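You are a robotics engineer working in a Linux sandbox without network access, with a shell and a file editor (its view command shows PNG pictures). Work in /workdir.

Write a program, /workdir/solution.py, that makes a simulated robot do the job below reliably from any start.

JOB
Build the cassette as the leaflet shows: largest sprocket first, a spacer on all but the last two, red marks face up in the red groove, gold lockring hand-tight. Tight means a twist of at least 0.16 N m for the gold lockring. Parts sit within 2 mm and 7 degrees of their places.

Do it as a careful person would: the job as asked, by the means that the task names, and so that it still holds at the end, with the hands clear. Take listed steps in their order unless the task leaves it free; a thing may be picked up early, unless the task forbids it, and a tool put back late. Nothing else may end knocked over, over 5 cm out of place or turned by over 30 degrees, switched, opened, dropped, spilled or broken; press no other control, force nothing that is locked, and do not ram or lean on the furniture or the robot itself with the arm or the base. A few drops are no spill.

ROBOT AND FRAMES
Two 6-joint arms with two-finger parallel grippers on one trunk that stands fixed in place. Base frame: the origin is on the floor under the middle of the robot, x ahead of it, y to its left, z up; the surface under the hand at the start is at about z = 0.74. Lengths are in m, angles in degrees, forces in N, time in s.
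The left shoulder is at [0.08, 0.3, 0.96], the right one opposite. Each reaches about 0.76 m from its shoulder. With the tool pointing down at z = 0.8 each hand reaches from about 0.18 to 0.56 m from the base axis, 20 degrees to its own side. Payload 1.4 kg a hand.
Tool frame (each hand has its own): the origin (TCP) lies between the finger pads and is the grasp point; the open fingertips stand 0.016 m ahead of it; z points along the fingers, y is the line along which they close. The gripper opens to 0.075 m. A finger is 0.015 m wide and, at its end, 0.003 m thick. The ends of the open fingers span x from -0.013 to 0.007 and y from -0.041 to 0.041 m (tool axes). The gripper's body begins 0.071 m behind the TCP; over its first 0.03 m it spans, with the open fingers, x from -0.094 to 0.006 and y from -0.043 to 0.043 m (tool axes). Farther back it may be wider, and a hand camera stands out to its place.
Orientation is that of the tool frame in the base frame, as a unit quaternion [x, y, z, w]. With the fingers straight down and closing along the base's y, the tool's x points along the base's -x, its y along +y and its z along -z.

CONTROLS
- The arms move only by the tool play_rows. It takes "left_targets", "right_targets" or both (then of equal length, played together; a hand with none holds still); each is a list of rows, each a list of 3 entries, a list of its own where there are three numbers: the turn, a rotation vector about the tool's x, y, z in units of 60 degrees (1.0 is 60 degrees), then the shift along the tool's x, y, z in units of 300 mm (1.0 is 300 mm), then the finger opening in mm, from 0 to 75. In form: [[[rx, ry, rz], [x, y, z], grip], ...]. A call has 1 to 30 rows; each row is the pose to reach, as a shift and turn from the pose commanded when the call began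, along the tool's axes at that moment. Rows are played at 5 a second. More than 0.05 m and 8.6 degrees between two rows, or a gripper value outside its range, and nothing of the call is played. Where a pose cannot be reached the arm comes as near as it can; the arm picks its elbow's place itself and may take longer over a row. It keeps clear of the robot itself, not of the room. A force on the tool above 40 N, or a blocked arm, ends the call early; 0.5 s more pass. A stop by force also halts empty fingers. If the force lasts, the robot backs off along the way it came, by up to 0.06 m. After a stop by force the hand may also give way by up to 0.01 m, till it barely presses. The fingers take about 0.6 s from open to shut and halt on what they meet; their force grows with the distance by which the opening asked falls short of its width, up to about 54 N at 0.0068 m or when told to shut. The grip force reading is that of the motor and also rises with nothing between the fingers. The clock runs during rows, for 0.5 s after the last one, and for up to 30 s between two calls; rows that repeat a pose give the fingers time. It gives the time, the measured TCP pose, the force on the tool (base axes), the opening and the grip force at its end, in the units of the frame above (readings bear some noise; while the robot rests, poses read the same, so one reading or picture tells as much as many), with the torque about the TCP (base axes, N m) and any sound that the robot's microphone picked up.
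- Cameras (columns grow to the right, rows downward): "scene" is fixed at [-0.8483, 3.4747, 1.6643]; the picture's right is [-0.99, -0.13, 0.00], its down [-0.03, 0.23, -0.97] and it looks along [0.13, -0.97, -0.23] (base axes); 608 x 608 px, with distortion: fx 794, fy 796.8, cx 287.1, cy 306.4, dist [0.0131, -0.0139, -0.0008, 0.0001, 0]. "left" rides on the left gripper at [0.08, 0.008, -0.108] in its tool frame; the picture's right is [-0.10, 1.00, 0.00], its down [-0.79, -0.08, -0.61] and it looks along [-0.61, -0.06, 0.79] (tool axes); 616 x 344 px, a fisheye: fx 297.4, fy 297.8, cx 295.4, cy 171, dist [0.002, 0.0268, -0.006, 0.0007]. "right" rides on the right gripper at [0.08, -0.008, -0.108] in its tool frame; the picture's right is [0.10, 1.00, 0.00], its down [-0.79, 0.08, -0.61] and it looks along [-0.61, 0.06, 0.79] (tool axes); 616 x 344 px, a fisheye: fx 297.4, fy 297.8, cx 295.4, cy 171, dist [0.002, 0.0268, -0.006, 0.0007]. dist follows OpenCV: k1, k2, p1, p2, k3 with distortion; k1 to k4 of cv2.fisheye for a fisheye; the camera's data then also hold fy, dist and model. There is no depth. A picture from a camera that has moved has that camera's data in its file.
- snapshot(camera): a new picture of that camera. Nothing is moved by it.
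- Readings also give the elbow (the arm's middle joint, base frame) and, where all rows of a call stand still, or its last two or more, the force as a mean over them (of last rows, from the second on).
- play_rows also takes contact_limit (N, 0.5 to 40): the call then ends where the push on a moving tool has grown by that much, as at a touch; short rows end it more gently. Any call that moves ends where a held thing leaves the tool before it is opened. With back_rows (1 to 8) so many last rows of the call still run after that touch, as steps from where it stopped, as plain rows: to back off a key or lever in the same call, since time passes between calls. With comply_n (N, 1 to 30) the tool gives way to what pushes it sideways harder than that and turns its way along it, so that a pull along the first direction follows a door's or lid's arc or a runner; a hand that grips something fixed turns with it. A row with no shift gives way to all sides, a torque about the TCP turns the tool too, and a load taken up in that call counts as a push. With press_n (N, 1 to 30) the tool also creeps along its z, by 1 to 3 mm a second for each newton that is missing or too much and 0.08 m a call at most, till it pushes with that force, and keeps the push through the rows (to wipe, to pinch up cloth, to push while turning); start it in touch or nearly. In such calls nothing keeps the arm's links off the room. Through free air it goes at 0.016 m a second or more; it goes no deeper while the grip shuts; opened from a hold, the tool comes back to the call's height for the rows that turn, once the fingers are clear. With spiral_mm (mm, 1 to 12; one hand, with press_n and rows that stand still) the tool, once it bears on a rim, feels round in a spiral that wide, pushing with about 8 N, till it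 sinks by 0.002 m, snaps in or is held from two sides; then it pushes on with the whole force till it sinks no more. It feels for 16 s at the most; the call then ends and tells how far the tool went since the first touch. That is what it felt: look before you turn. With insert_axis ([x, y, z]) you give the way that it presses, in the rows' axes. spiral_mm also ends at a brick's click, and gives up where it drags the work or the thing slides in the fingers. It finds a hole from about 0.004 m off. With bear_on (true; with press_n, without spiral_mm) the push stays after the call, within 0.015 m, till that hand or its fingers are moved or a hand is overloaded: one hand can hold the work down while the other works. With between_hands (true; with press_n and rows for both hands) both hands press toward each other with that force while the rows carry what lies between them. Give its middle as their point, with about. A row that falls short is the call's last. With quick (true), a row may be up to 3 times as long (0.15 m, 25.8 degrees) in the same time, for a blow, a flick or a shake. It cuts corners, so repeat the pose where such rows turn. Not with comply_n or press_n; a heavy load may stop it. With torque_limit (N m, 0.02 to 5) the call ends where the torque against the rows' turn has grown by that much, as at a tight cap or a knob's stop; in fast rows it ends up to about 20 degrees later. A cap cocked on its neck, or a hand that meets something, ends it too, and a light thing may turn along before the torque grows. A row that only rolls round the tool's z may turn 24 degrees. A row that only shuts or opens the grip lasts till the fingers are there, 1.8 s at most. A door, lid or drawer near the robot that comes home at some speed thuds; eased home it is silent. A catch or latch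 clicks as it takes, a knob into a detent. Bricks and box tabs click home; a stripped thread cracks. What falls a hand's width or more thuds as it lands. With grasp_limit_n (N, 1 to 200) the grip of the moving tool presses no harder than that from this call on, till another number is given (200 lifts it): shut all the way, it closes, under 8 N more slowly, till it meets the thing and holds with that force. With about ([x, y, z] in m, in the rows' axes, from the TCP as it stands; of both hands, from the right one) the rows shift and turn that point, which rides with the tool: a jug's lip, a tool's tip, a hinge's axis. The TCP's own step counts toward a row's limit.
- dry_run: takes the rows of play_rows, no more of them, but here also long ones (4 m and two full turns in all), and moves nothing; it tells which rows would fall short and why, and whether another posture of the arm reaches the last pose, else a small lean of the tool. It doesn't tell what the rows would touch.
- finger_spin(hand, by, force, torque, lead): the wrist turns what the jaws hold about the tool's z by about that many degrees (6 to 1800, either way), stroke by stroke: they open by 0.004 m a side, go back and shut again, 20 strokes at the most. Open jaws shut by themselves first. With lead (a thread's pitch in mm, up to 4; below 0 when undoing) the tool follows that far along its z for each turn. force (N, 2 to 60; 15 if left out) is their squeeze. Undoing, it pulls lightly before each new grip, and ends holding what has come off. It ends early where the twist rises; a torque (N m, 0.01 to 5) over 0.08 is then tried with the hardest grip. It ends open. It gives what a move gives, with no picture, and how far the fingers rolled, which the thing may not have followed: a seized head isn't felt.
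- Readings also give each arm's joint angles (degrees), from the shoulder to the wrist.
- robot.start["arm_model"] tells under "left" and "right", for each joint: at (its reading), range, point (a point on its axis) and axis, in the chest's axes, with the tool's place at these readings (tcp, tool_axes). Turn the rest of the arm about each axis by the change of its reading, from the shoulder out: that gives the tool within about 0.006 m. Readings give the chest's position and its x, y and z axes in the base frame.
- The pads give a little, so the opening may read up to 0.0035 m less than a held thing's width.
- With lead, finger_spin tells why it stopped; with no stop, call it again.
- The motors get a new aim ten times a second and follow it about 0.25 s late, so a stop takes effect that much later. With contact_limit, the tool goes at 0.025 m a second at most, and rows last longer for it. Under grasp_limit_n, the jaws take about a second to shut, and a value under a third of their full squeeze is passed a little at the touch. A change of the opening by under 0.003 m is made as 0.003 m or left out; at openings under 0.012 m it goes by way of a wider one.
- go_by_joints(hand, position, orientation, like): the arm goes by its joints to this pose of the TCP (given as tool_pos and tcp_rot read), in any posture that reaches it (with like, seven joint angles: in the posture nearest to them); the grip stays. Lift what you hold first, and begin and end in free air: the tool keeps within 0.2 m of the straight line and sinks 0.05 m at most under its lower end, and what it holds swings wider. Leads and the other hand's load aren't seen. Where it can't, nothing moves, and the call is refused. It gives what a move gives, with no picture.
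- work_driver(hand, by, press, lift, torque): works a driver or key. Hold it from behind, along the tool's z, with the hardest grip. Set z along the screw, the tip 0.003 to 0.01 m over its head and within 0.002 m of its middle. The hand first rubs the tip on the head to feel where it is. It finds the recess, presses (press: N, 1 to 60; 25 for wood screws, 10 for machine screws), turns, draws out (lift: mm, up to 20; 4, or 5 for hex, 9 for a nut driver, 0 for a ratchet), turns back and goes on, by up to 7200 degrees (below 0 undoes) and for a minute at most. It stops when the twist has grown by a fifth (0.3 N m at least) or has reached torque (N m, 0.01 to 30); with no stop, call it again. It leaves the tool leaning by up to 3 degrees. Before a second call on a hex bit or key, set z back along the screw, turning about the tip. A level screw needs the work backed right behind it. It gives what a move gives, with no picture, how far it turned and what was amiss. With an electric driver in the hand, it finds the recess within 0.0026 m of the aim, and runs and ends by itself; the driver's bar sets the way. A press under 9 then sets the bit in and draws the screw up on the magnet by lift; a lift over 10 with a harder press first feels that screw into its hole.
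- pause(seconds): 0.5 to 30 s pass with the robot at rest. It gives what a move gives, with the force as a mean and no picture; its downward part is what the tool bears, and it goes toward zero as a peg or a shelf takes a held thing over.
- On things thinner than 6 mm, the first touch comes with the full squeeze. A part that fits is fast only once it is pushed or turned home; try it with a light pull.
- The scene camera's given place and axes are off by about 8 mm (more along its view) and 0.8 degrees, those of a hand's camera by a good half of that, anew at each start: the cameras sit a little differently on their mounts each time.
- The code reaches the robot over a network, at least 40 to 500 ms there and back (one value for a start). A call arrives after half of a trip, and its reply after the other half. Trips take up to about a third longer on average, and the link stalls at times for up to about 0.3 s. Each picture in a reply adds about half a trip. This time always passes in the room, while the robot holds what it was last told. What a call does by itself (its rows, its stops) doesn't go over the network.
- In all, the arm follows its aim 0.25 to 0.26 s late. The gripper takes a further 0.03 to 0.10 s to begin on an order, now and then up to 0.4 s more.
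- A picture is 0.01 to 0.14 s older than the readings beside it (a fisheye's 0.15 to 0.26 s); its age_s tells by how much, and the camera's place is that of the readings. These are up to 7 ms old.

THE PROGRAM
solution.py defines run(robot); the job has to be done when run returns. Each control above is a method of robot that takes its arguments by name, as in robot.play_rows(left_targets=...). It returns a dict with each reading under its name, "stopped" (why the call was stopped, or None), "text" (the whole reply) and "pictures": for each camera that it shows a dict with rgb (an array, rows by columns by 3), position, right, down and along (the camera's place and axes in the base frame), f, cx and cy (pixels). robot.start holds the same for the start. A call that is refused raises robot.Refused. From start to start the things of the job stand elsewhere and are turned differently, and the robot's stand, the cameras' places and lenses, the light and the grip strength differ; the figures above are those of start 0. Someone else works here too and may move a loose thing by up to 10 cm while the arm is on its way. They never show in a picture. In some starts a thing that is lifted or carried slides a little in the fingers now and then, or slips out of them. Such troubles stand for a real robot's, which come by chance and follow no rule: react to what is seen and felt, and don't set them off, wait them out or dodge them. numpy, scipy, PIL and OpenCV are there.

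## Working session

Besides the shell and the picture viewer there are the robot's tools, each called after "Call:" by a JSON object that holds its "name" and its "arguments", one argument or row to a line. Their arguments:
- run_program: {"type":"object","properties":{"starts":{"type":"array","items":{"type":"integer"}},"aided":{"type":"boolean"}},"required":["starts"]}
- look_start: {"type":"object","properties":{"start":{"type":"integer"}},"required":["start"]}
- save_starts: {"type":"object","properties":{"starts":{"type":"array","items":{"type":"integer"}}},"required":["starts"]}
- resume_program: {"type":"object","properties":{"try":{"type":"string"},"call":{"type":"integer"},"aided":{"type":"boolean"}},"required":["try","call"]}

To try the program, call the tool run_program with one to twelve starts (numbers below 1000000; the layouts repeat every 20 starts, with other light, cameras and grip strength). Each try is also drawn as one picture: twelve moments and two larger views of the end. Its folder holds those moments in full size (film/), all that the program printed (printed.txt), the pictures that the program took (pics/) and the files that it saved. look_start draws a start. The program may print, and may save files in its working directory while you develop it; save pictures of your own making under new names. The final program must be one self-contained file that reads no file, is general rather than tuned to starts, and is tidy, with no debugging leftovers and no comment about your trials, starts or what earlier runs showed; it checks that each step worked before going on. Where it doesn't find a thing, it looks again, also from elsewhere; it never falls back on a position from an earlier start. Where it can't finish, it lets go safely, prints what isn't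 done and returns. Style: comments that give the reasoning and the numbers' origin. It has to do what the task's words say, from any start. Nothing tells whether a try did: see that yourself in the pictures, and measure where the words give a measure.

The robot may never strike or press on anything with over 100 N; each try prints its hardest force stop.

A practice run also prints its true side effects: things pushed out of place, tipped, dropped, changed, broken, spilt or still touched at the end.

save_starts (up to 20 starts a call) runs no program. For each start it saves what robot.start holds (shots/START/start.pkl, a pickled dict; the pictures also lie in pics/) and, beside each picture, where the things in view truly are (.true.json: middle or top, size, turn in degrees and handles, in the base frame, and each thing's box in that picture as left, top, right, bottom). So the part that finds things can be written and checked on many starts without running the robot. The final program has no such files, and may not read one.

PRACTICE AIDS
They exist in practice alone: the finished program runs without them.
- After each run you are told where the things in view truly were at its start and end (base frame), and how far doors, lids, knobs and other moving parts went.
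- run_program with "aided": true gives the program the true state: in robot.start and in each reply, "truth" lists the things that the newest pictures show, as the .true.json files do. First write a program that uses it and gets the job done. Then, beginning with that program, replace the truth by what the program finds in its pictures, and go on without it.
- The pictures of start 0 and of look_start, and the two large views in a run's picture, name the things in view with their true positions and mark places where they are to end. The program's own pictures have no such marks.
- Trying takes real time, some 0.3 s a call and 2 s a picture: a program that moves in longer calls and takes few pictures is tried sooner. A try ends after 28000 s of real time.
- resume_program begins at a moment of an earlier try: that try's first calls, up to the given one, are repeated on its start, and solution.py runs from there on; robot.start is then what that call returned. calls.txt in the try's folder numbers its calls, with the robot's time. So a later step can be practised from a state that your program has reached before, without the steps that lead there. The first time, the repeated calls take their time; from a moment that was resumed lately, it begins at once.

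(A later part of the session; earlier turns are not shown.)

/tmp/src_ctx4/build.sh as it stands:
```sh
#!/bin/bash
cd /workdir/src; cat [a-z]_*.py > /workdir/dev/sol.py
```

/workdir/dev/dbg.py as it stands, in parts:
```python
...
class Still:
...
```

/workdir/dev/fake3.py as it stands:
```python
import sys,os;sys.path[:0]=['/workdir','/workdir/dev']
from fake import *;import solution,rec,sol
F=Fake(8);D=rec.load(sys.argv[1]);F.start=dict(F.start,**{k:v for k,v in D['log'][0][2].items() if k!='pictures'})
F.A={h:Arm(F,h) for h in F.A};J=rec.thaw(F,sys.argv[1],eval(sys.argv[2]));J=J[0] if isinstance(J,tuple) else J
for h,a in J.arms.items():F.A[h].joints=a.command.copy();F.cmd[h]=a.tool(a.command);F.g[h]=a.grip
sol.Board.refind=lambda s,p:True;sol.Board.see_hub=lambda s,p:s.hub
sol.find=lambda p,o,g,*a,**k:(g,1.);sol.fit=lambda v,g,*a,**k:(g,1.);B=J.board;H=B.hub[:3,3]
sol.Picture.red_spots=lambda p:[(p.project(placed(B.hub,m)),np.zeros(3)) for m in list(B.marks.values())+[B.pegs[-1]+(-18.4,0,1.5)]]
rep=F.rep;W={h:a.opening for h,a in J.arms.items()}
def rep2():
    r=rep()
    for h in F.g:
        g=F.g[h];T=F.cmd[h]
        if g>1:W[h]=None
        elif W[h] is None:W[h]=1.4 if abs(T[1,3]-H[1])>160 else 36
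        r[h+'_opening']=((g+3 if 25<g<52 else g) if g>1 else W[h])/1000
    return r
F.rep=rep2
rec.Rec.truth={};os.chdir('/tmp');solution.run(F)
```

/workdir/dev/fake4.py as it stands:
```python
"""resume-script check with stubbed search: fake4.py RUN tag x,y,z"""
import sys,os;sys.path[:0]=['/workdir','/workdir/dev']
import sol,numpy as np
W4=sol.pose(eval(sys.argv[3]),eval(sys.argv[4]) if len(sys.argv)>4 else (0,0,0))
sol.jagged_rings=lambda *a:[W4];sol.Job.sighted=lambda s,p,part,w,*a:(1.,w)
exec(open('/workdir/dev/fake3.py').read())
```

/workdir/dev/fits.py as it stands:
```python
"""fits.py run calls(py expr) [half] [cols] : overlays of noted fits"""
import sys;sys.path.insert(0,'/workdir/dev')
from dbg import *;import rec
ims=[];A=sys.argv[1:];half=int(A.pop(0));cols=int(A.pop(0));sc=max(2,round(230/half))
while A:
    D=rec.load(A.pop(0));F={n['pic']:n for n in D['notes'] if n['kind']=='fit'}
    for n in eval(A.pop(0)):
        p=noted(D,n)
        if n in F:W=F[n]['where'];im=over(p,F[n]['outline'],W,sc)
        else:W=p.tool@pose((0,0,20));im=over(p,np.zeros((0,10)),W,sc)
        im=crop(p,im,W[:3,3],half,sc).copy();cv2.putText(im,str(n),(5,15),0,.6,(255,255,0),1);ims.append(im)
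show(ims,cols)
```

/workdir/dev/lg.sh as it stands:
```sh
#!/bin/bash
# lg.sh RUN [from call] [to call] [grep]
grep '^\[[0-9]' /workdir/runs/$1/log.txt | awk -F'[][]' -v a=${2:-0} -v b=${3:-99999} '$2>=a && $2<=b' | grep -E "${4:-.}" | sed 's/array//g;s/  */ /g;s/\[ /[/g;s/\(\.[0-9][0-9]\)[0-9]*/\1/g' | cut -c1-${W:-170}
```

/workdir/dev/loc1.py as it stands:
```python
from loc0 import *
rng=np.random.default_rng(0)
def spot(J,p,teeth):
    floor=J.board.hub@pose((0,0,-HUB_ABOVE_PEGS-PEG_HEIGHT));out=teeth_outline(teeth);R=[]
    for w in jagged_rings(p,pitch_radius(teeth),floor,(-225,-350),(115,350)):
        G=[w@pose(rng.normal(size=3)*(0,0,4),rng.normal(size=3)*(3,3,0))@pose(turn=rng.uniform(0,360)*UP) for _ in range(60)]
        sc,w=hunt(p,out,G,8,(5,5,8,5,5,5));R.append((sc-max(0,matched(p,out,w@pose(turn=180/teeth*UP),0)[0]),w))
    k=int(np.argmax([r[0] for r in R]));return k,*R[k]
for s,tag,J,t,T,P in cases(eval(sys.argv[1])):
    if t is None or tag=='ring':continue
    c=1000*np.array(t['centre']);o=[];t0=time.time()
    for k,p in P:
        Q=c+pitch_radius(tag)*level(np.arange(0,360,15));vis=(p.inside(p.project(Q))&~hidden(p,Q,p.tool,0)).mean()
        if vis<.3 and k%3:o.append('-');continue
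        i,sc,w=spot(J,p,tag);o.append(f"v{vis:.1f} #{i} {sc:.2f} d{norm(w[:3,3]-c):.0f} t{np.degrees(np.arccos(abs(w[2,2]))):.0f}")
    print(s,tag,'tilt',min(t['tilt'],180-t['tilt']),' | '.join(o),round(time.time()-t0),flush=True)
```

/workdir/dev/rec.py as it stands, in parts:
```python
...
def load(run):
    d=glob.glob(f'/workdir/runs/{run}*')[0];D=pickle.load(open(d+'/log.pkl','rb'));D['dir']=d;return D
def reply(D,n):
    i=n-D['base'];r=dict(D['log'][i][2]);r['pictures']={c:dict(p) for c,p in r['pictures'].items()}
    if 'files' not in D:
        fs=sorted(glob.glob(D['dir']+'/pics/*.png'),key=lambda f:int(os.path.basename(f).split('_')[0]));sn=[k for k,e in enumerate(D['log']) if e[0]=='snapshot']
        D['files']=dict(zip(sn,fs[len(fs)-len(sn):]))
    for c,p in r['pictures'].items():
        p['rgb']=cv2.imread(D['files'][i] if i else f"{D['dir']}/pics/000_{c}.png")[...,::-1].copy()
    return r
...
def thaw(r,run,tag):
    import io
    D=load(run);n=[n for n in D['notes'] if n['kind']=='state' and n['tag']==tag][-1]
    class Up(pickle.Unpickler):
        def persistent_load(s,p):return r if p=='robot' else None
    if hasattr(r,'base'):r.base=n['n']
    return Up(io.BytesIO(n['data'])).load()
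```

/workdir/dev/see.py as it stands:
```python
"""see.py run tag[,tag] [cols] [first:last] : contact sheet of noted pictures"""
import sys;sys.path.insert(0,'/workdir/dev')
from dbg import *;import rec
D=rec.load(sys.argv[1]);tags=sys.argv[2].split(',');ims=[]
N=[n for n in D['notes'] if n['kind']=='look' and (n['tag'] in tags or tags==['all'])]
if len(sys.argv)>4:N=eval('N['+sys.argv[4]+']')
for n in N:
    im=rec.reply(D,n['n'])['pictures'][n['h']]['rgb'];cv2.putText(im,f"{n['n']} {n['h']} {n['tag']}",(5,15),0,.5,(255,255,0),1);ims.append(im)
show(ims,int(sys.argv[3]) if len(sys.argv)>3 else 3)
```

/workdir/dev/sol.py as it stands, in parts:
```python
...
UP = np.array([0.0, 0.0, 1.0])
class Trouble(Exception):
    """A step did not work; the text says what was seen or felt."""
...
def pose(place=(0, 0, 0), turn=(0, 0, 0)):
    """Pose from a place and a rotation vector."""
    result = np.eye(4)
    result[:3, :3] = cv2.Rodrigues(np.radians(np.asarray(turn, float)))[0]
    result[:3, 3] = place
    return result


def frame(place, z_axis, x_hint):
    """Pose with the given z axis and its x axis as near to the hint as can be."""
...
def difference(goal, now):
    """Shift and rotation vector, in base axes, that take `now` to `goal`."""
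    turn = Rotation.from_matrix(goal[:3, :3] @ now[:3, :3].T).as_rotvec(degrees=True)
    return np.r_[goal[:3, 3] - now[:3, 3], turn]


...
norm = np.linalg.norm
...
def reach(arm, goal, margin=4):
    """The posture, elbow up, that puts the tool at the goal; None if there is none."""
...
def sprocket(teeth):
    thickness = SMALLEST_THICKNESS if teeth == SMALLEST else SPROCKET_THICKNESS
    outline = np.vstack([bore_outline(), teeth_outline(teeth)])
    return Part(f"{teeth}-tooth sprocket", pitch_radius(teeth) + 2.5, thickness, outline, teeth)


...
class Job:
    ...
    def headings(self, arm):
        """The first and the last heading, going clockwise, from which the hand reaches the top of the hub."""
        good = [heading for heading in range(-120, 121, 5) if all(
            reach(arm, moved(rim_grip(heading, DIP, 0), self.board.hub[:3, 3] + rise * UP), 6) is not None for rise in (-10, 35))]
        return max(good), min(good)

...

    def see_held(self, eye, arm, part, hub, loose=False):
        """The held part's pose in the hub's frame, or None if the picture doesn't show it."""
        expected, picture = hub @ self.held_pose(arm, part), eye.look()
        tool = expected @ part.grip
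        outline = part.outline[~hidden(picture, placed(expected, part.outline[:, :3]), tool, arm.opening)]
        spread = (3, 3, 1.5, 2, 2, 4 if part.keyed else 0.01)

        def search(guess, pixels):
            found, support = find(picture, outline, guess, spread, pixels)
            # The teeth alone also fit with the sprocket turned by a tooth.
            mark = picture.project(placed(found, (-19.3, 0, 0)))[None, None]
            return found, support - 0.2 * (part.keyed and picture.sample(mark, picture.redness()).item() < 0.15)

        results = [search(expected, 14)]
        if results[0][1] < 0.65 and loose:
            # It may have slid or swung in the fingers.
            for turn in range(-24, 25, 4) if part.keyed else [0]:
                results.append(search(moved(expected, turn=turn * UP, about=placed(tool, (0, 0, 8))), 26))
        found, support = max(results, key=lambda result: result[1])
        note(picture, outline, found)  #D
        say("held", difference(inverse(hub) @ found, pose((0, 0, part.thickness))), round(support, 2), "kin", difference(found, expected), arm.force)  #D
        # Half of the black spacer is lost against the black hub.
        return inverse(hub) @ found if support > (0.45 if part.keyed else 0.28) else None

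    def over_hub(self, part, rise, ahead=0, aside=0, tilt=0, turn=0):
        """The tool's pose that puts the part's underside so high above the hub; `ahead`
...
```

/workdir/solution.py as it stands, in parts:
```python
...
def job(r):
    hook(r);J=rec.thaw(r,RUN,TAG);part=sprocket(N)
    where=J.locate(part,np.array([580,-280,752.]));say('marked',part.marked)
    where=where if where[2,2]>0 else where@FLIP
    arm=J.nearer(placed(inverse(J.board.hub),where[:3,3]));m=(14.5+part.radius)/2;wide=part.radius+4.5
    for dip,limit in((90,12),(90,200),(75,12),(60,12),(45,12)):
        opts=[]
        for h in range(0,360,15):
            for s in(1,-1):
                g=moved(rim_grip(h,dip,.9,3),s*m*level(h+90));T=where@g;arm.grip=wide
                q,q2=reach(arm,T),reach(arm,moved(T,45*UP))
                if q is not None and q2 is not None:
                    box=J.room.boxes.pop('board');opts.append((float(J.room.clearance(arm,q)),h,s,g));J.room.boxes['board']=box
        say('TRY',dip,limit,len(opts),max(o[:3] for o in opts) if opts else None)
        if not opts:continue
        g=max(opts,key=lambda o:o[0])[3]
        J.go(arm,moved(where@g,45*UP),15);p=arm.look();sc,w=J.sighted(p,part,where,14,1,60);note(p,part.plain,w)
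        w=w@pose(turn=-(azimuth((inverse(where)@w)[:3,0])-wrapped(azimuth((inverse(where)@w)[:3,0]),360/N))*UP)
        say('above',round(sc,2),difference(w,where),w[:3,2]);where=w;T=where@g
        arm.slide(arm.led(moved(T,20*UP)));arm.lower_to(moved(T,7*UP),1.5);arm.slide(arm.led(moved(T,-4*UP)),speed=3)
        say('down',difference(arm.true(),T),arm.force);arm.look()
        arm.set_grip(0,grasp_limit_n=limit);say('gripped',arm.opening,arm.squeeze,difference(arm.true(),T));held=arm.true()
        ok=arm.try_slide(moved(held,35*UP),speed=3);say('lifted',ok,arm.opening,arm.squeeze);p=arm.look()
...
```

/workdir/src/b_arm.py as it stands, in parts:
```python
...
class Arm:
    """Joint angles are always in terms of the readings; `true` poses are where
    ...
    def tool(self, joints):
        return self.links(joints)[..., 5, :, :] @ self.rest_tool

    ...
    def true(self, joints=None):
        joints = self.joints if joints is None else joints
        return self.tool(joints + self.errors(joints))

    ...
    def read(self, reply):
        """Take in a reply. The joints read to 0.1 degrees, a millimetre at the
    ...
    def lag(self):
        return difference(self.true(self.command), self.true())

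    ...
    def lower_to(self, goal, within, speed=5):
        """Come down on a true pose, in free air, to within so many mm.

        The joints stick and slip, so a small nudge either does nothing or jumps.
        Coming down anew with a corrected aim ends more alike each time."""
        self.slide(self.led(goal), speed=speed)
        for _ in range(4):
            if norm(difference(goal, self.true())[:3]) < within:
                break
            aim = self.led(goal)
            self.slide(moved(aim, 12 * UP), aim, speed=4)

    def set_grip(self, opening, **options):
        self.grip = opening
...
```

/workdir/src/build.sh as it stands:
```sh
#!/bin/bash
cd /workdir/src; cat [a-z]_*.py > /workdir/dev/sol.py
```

```bash
cd /workdir; dev/lg.sh 028_start63; python dev/fits.py 100 3 028_start63 "[n['n'] for n in D['notes'] if n['kind']=='look']"
```

```text
[136] scan [-13.52 40.87 78.72 43.51 59.51 84.67] 0 0 269
[138] spotted 0.7 [[-0.01 0. 1. ]
[139] scan [-12. 54.35 67.28 37.21 62.85 89.98] 1 1 212
[141] close 0.83 [[-0.01 0. 1. ]
[141] mark at 20.0 -0.1
[141] marked True
[141] TRY 90 12 8 (-5.0, 105, -1)
[143] above 0.77 [1.69 -0.33 0.62 0.14 -0.37 0.07] [-0.01 0. 1. ]
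[150] NEWKEY stops so far 1
[150] STOPPED stopped in row 11 (right hand): the arm was blocked (hand on something outside); the commanded pose is now the measured one time: 356.2
[150] Traceback (most recent call last):
```

View /workdir/view/a.png

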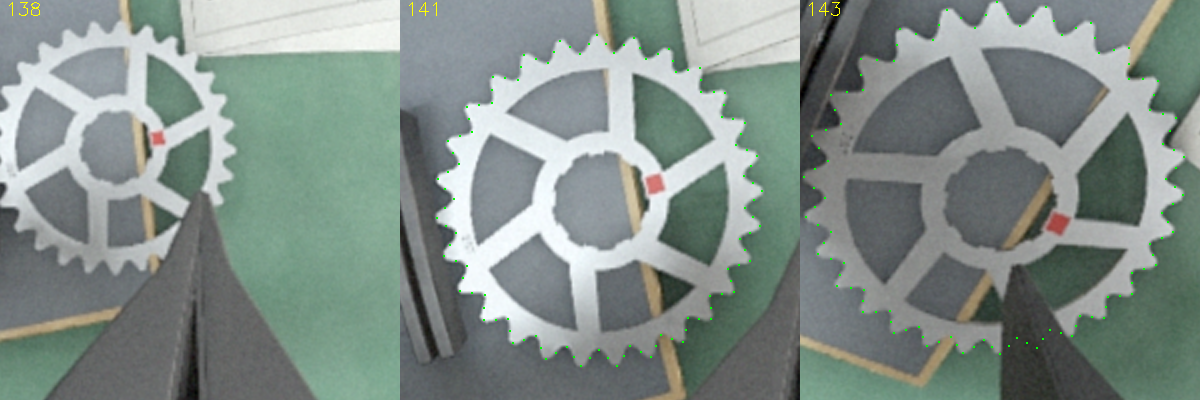

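```bash
cd /workdir; python - <<'E'
p='src/b_arm.py';s=open(p).read()
s=s.replace('''            if norm(difference(goal, self.true())[:3]) < within:
                break
''','''            if norm(difference(goal, self.true())[:3]) < within:
                break
            # In free air the hand hangs below its command, or at most 4 mm above it.
            if self.lag()[2] < -9:
                raise Trouble(f"the {self.side} hand came down on something")
''')
open(p,'w').write(s)
E
sed -i 's/for dip,limit in((90,12),(90,200),(75,12),(60,12),(45,12)):/for dip,limit in((90,12),(83,12),(75,12),(75,200),(60,12),(45,12)):/; s/if not opts:continue/if not opts or max(o[0] for o in opts)<2:continue/; s/for h in range(0,360,15)/for h in range(0,360,10)/' solution.py; src/build.sh; timeout 250 python dev/fake4.py 027_start63 "'d28'" 582,-280,753; grep TRY /tmp/log.txt; python - <<'E'
import sys;sys.path.insert(0,'/workdir/dev')
from dbg import *;import rec,glob
# lag z at 'look' notes and generally: command vs measured
Z=[]
for run in ['027_start57','027_start64','025_start56','025_start47']:
    D=rec.load(run);R=Still(rec.reply(D,0));A={h:Arm(R,h) for h in('left','right')}
    for n in D['notes']:
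        if n['kind']=='look' and n['tag']!='see_held':a=A[n['h']];Z.append(a.tool(n['cmd'])[2,3]-a.tool(n['q'])[2,3])
print(np.percentile(Z,[0,1,10,50,90,99,100]))
E
```

```text
90 12 False
83 12 False
75 12 False
75 200 False
60 12 False
45 12 False
calls 213 real 4 cpu 4
[141] TRY 90 12 13 (23.26637794567978, 310, -1)
[153] TRY 83 12 20 (21.698535913214698, 310, -1)
[165] TRY 75 12 30 (36.36973934642932, 30, -1)
[177] TRY 75 200 30 (36.36973934642932, 30, -1)
[189] TRY 60 12 33 (32.553184315352375, 60, -1)
[201] TRY 45 12 33 (29.177467516257913, 70, -1)
[-12.63  -5.49  -2.92   0.1    3.5    5.55   6.99]
```

Call:
{"name": "resume_program", "arguments": {
  "try": "027_start63",
  "call": 135
}}

```text
start 63: the program ran to its end; ended at 479 s after 82 calls; force stops 0; side effects: none; picture: runs/029_start63/film.png
truly, at the start (base frame, m): thirty-two-tooth sprocket middle [0.536, 0.215, 0.822], turned -90.0 degrees; cassette spacer middle [0.346, 0.092, 0.763], turned -90.0 degrees; twenty-eight-tooth sprocket middle [0.516, -0.275, 0.814], turned -90.0 degrees; cassette spacer middle [0.421, 0.092, 0.763], turned -90.0 degrees; twenty-four-tooth sprocket middle [0.466, 0.215, 0.806], turned -90.0 degrees; cassette spacer middle [0.496, 0.092, 0.763], turned -90.0 degrees; twenty-one-tooth sprocket middle [0.436, -0.275, 0.8], turned -90.0 degrees; cassette spacer middle [0.346, -0.152, 0.763], turned -90.0 degrees; eighteen-tooth sprocket middle [0.401, 0.214, 0.795], turned -90.0 degrees; cassette spacer middle [0.421, -0.152, 0.763], turned -90.0 degrees; sixteen-tooth sprocket middle [0.361, -0.277, 0.791], turned -90.0 degrees; cassette spacer middle [0.496, -0.152, 0.763], turned -90.0 degrees; fourteen-tooth sprocket middle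 [0.341, 0.213, 0.787], turned -90.0 degrees; twelve-tooth sprocket middle [0.356, 0.012, 0.764], turned -90.0 degrees; gold lockring middle [0.356, -0.072, 0.764], turned -90.0 degrees; red t-shirt middle [0.458, -0.576, 0.77], its own corners (two of the hem, then the upper outer ends) [[0.551, -0.503, 0.743], [0.414, -0.539, 0.742], [0.418, -0.559, 0.754], [0.541, -0.587, 0.741]], the middle of its top edge [0.398, -0.611, 0.745], 19% lying open
truly, at the end (base frame, m): thirty-two-tooth sprocket middle [0.493, 0.219, 0.825], turned -91.0 degrees; cassette spacer middle [0.346, 0.092, 0.763], turned -90.0 degrees; twenty-eight-tooth sprocket middle [0.606, -0.291, 0.751], turned -86.0 degrees; cassette spacer middle [0.421, 0.092, 0.763], turned -90.0 degrees; twenty-four-tooth sprocket middle [0.465, 0.215, 0.806], turned -90.0 degrees; cassette spacer middle [0.523, 0.061, 0.753], turned 24.0 degrees; twenty-one-tooth sprocket middle [0.436, -0.275, 0.801], turned -90.0 degrees; cassette spacer middle [0.346, -0.152, 0.763], turned -90.0 degrees; eighteen-tooth sprocket middle [0.401, 0.214, 0.795], turned -90.0 degrees; cassette spacer middle [0.421, -0.152, 0.763], turned -90.0 degrees; cassette spacer middle [0.496, -0.152, 0.763], turned -90.0 degrees; fourteen-tooth sprocket middle [0.341, 0.213, 0.787], turned -90.0 degrees; twelve-tooth sprocket middle [0.358, 0.012, 0.764], turned 100.0 degrees; gold lockring middle [0.356, -0.072, 0.764], turned -90.0 degrees; cassette leaflet middle [0.721, -0.026, 0.873], turned -89.0 degrees; hub stand middle [0.501, -0.03, 0.835], turned -90.0 degrees
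83 12 False
75 12 False
75 200 True
60 12 True
45 12 True
calls 217 real 297 cpu 18
```

```bash
cd /workdir; dev/lg.sh 029_start63 141; python dev/see.py 029_start63 job 4 0:20
```

```text
[141] close 0.84 [[-0.01 0. 1. ]
[141] mark at 20.0 0.1
[141] marked True
[141] TRY 90 12 12 (0.97, 110, -1)
[141] TRY 83 12 17 (21.37, 130, -1)
[143] above 0.7 [0.51 -0.38 0.53 0.12 0.12 0.1 ] [-0.01 0. 1. ]
[147] down [-0.26 0.08 1.75 -0.07 0.12 0.19] [-2.5 0.1 3.3]
[149] gripped 40.7 13.4 [1.75 -1.23 2.4 -0.06 -0.45 0.04]
[150] STOPPED stopped in row 7 (right hand): the held thing left the tool; the commanded pose is now the measured one time: 357.4
[150] lifted False 14.4 0.1
[155] after 0.7 [1.16 1.6 0.2 -0.06 -0.1 0.25]
[155] TRY 75 12 26 (26.89, 190, -1)
[157] above 0.75 [0.03 2.2 0.83 -0.1 0.31 -0.02] [-0. 0.01 1. ]
[161] down [-0.27 0.03 1.06 0.15 -0.07 0.12] [-0.1 0.1 2.8]
[163] gripped 40.7 14.5 [2.11 0.66 1.04 0.36 -0.57 0.08]
[164] STOPPED stopped in row 14 (right hand): the held thing left the tool; the commanded pose is now the measured one time: 382.5
[164] lifted False 25.9 0.0
[169] after 0.73 [-0.62 1.62 0.27 -0.1 -0.05 -1.39]
[169] TRY 75 200 25 (22.43, 190, -1)
[171] above 0.71 [-0.29 0.62 -0.29 -0.01 0.06 0.09] [-0. 0.01 1. ]
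[176] down [0.43 0.26 1.34 -0.16 -0.25 0.15] [0.6 0.2 4.2]
[178] gripped 40.30 54.5 [1.14 0.97 0.98 0.18 -0.47 0.1 ]
[179] lifted True 40.30 54.0
[180] in hand 0.7 [0.34 1.45 -0.62 0.39 -0.43 -0.32]
[184] after 0.72 [-0.01 0.36 0.22 -0.02 -0.02 -0.34]
[184] TRY 60 12 30 (43.48, 230, -1)
[186] above 0.73 [-0.39 0.98 0.45 0.23 -0.22 0.01] [-0.01 0. 1. ]
[191] down [0.46 0.84 0.4 0.08 0.23 0.04] [-1.6 -0.2 2. ]
[193] STOPPED stopped in row 6 (right hand): the held thing left the tool; the commanded pose is now the measured one time: 433.8
[193] gripped 24.1 0.6 [1.85 -0.36 1.36 0.34 -0.05 -0.34]
[195] lifted True 6.7 33.0
[196] in hand 0.22 [5.68 -1.61 -6.79 3.72 -5.7 3.47]
[197] firm 6.7 33.0
[202] after 0.27 [7.44 -0.9 -3.35 -2.81 5.05 3.43]
[202] TRY 45 12 28 (43.89, 230, -1)
[204] above 0.25 [-0.34 -3.45 2.62 0.34 2.24 0.24] [0.12 0.05 0.99]
[207] down [0.04 -0.75 1.61 0.14 -0.08 -0.21] [0.5 -0.5 1.6]
[209] gripped 7.0 12.9 [0.83 -2.27 -2.82 0.07 -0.12 -0.03]
[210] lifted True 7.0 12.8
[211] in hand 0.08 [7.22 -2.9 3.71 -8.45 2.24 -5.98]
[212] firm 7.0 13.3
[217] after 0.23 [9.96 -2.1 -0.45 -0.59 -1.28 -1.31]
```

View /workdir/view/a.png

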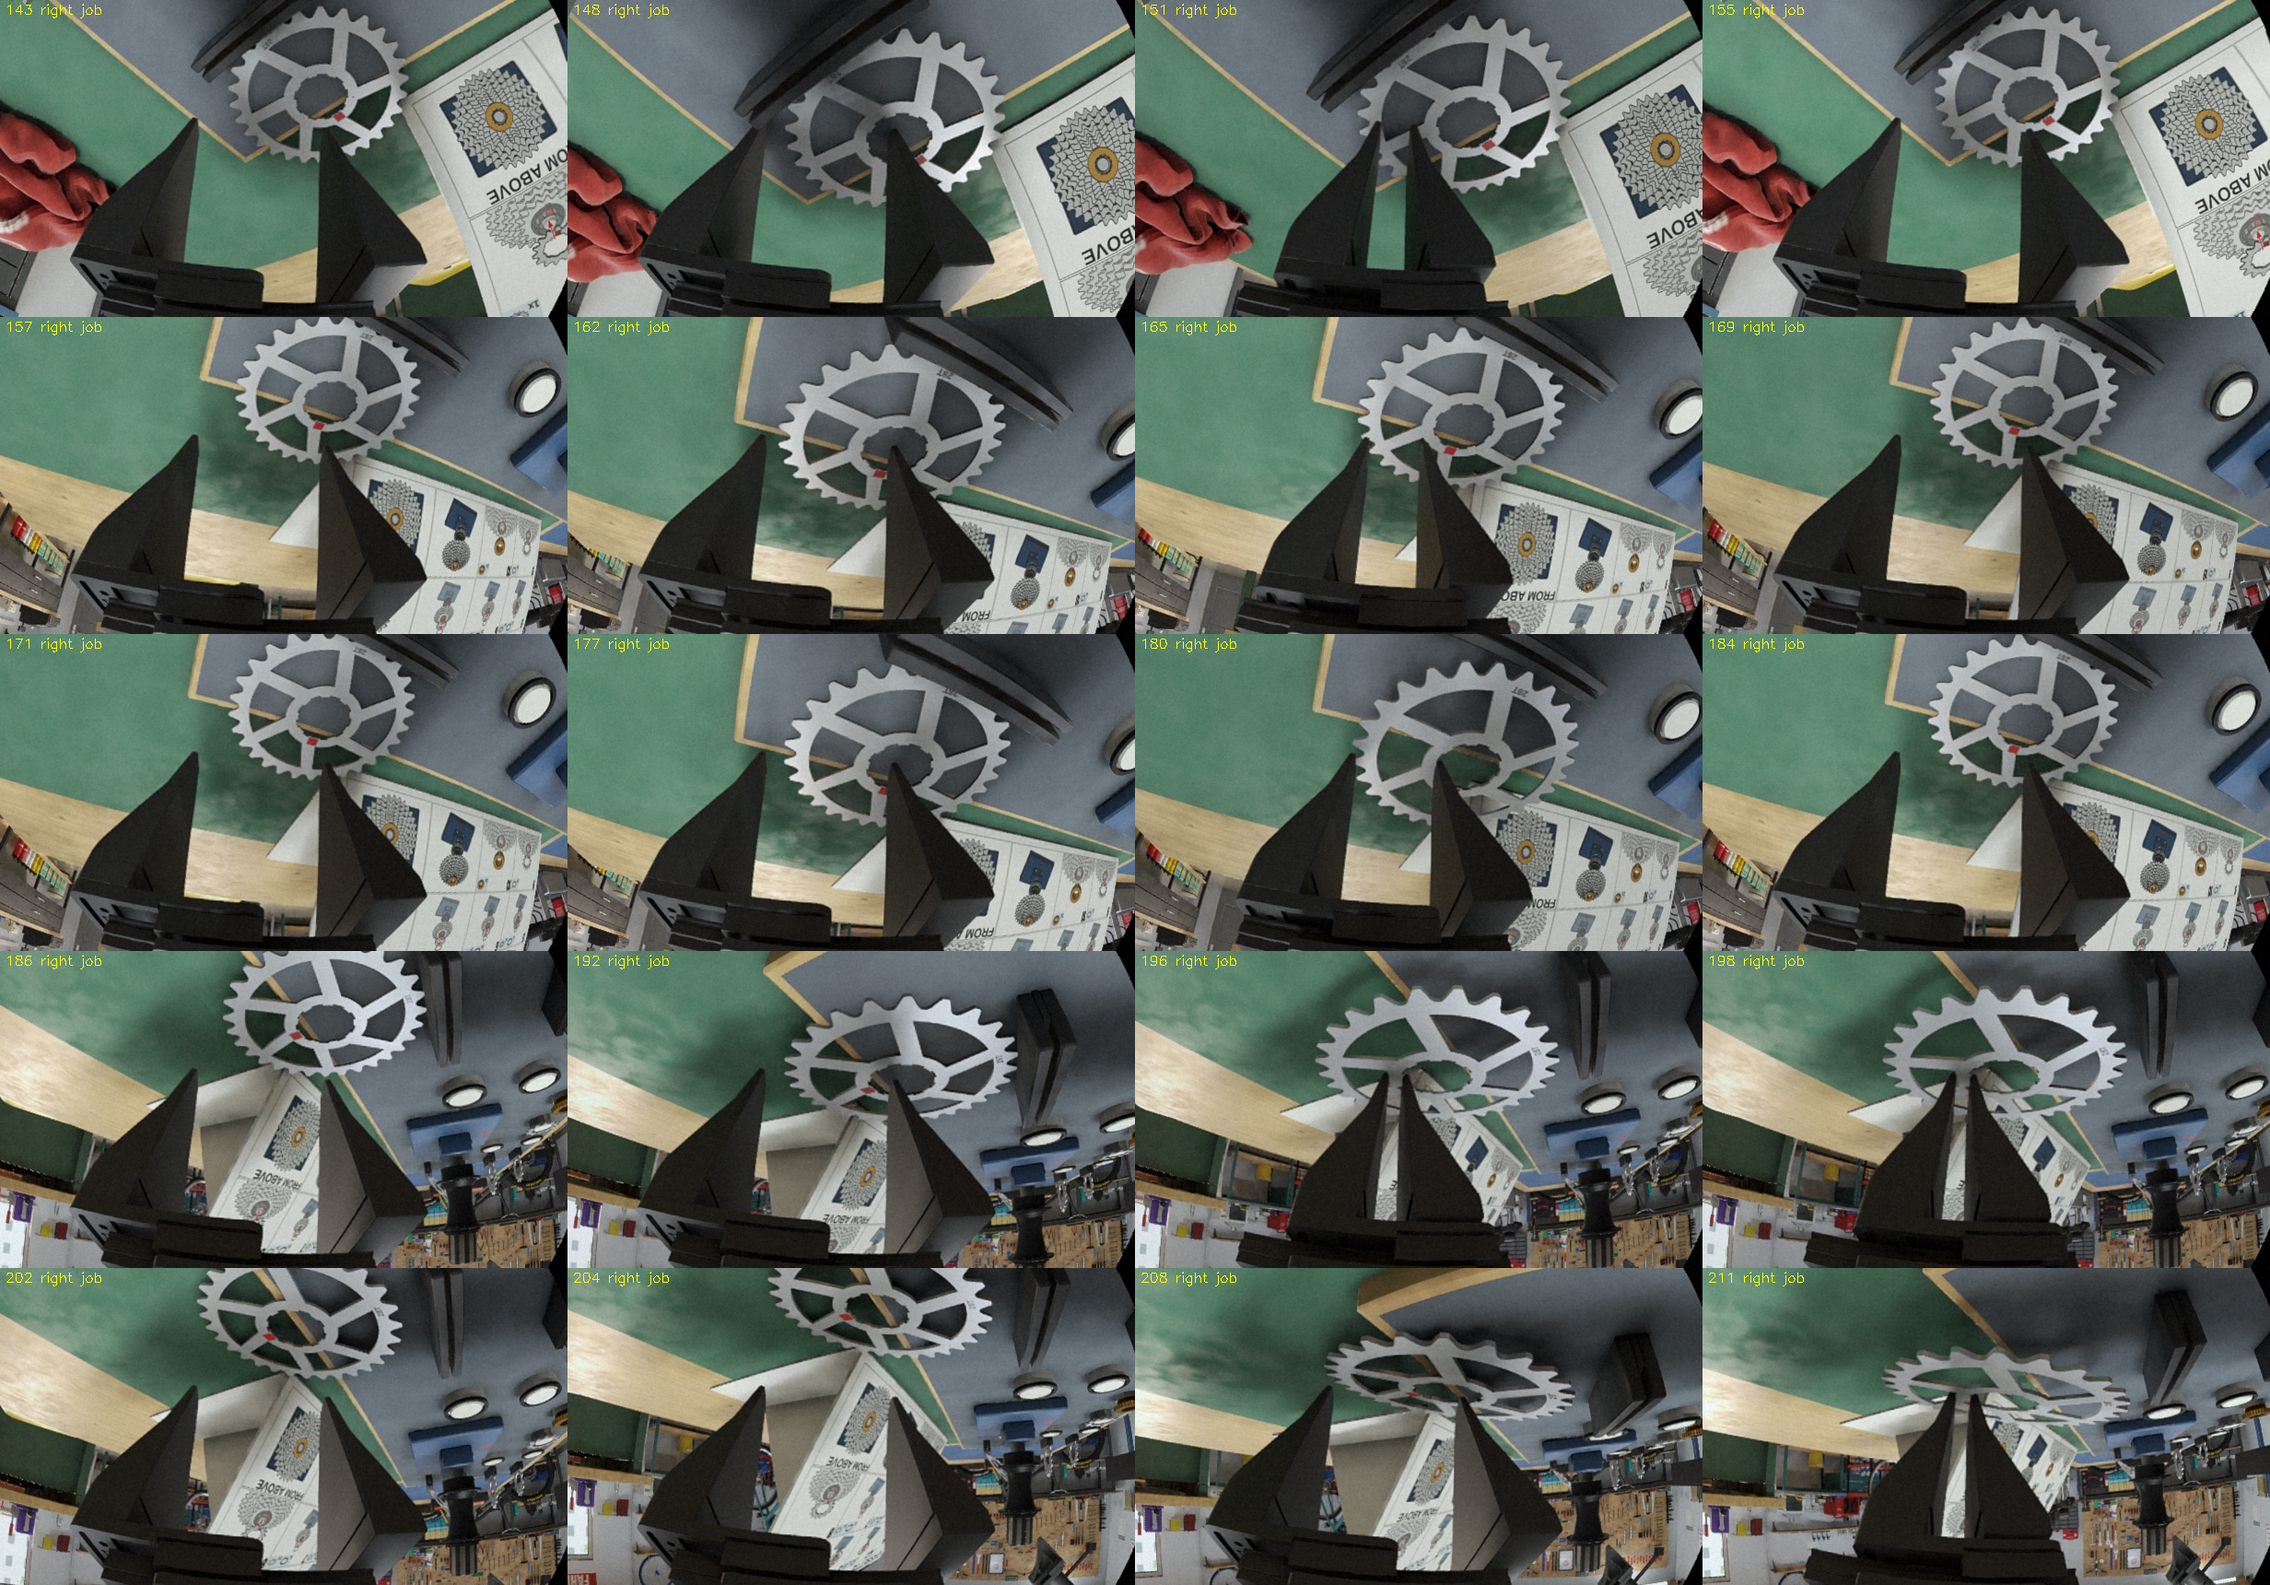

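```bash
cd /workdir
cat > /tmp/h.py <<'E'
import sys;sys.path.insert(0,'/workdir/dev')
from dbg import *;import rec
for run in('027_start57','027_start61'):
  J=rec.thaw(Still(None),run,'survey');print(J.board.hub[:3,3])
  for teeth in(32,14):
    part=sprocket(teeth);tips=max(part.radius-18,22)
    for h,a in J.arms.items():
      for roll in(1,-1):
        out=''
        for hd in range(-90,91,10):
            part.grip=pose(turn=hd*UP)@frame((-tips-16,0,-.9),(1,0,0),np.array([0,roll*a.outward,0.]))
            r=[x for x in(25,0,-10,-20,-32) if reach(a,J.over_hub(part,x),3) is not None]
            out+=f' {hd}:{min(r)}' if 25 in r else ''
        print(teeth,h,roll,out)
  part=sprocket(12)
  for h,a in J.arms.items():print(h,J.headings(a))
E
python /tmp/h.py
```

```text
[503.94 -24.34 918.94]
32 left 1  -90:-32 -80:-20 -70:25 -60:25 -50:25 -40:25 -30:25 -20:0 -10:-32 0:-32 10:-32 20:-32
32 left -1  -90:-32 -80:-32 -70:-32 -60:-20 -50:25 -40:25 -30:25 -20:25 -10:25 0:0 10:-32 20:-32
32 right 1  -20:-32 -10:-32 0:-32 10:0 20:25 70:25 80:-20 90:-32
32 right -1  -20:-20 -10:25 0:25 50:25 60:-20 70:-32 80:-32 90:-32
14 left 1  -90:-32 -80:-32 -70:-10 -60:25 -50:25 -40:25 -30:-10 -20:-32 -10:-32 0:-32 10:-32 20:-32 30:-32
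14 left -1  -90:-32 -80:-32 -70:-32 -60:-32 -50:-20 -40:0 -30:25 -20:25 -10:0 0:-20 10:-32 20:-32 30:-32
14 right 1  -20:-32 -10:-32 0:-32 10:-20 20:25 30:25 40:25 50:25 60:25 70:0 80:-32 90:-32
14 right -1  -30:-32 -20:-32 -10:0 0:25 10:25 20:25 30:25 40:25 50:-10 60:-32 70:-32 80:-32 90:-32
left (20, -95)
right (95, -35)
[504.12  41.49 920.11]
32 left 1  -80:25 -10:25 0:-10 10:-32 20:-32
32 left -1  -80:-32 -70:-32 -60:25 10:25 20:-10
32 right 1  -20:-32 -10:-32 0:-32 10:-32 20:-20 30:0 40:25 50:25 60:0 70:-20 80:-32 90:-32
32 right -1  -20:-32 -10:-32 0:-20 10:0 20:25 30:25 40:0 50:-20 60:-32 70:-32 80:-32 90:-32
14 left 1  -90:-32 -80:0 -70:25 -20:25 -10:0 0:-32 10:-32 20:-32 30:-32
14 left -1  -90:-32 -80:-32 -70:-32 -60:-10 -50:25 10:25 20:-10 30:-32
14 right 1  -20:-32 -10:-32 0:-32 10:-32 20:-32 30:-20 40:-10 50:-10 60:-20 70:-32 80:-32 90:-32
14 right -1  -20:-32 -10:-32 0:-32 10:-20 20:-10 30:-10 40:-20 50:-32 60:-32 70:-32 80:-32 90:-32
left (35, -100)
right (90, -15)
```

```bash
cd /workdir; ls; wc -l src/*.py; cat src/build.sh
```

```text
dev
pics
runs
shots
solution.py
src
start0
view
   70 src/a_base.py
   24 src/a_const.py
    7 src/a_dev.py
  229 src/b_arm.py
  122 src/c_pic.py
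  180 src/d_fit.py
   63 src/e_shapes.py
  167 src/f_room.py
  251 src/g_survey.py
  582 src/h_job.py
   54 src/i_rescue.py
 1749 total
#!/bin/bash
cd /workdir/src; cat [a-z]_*.py > /workdir/dev/sol.py
```

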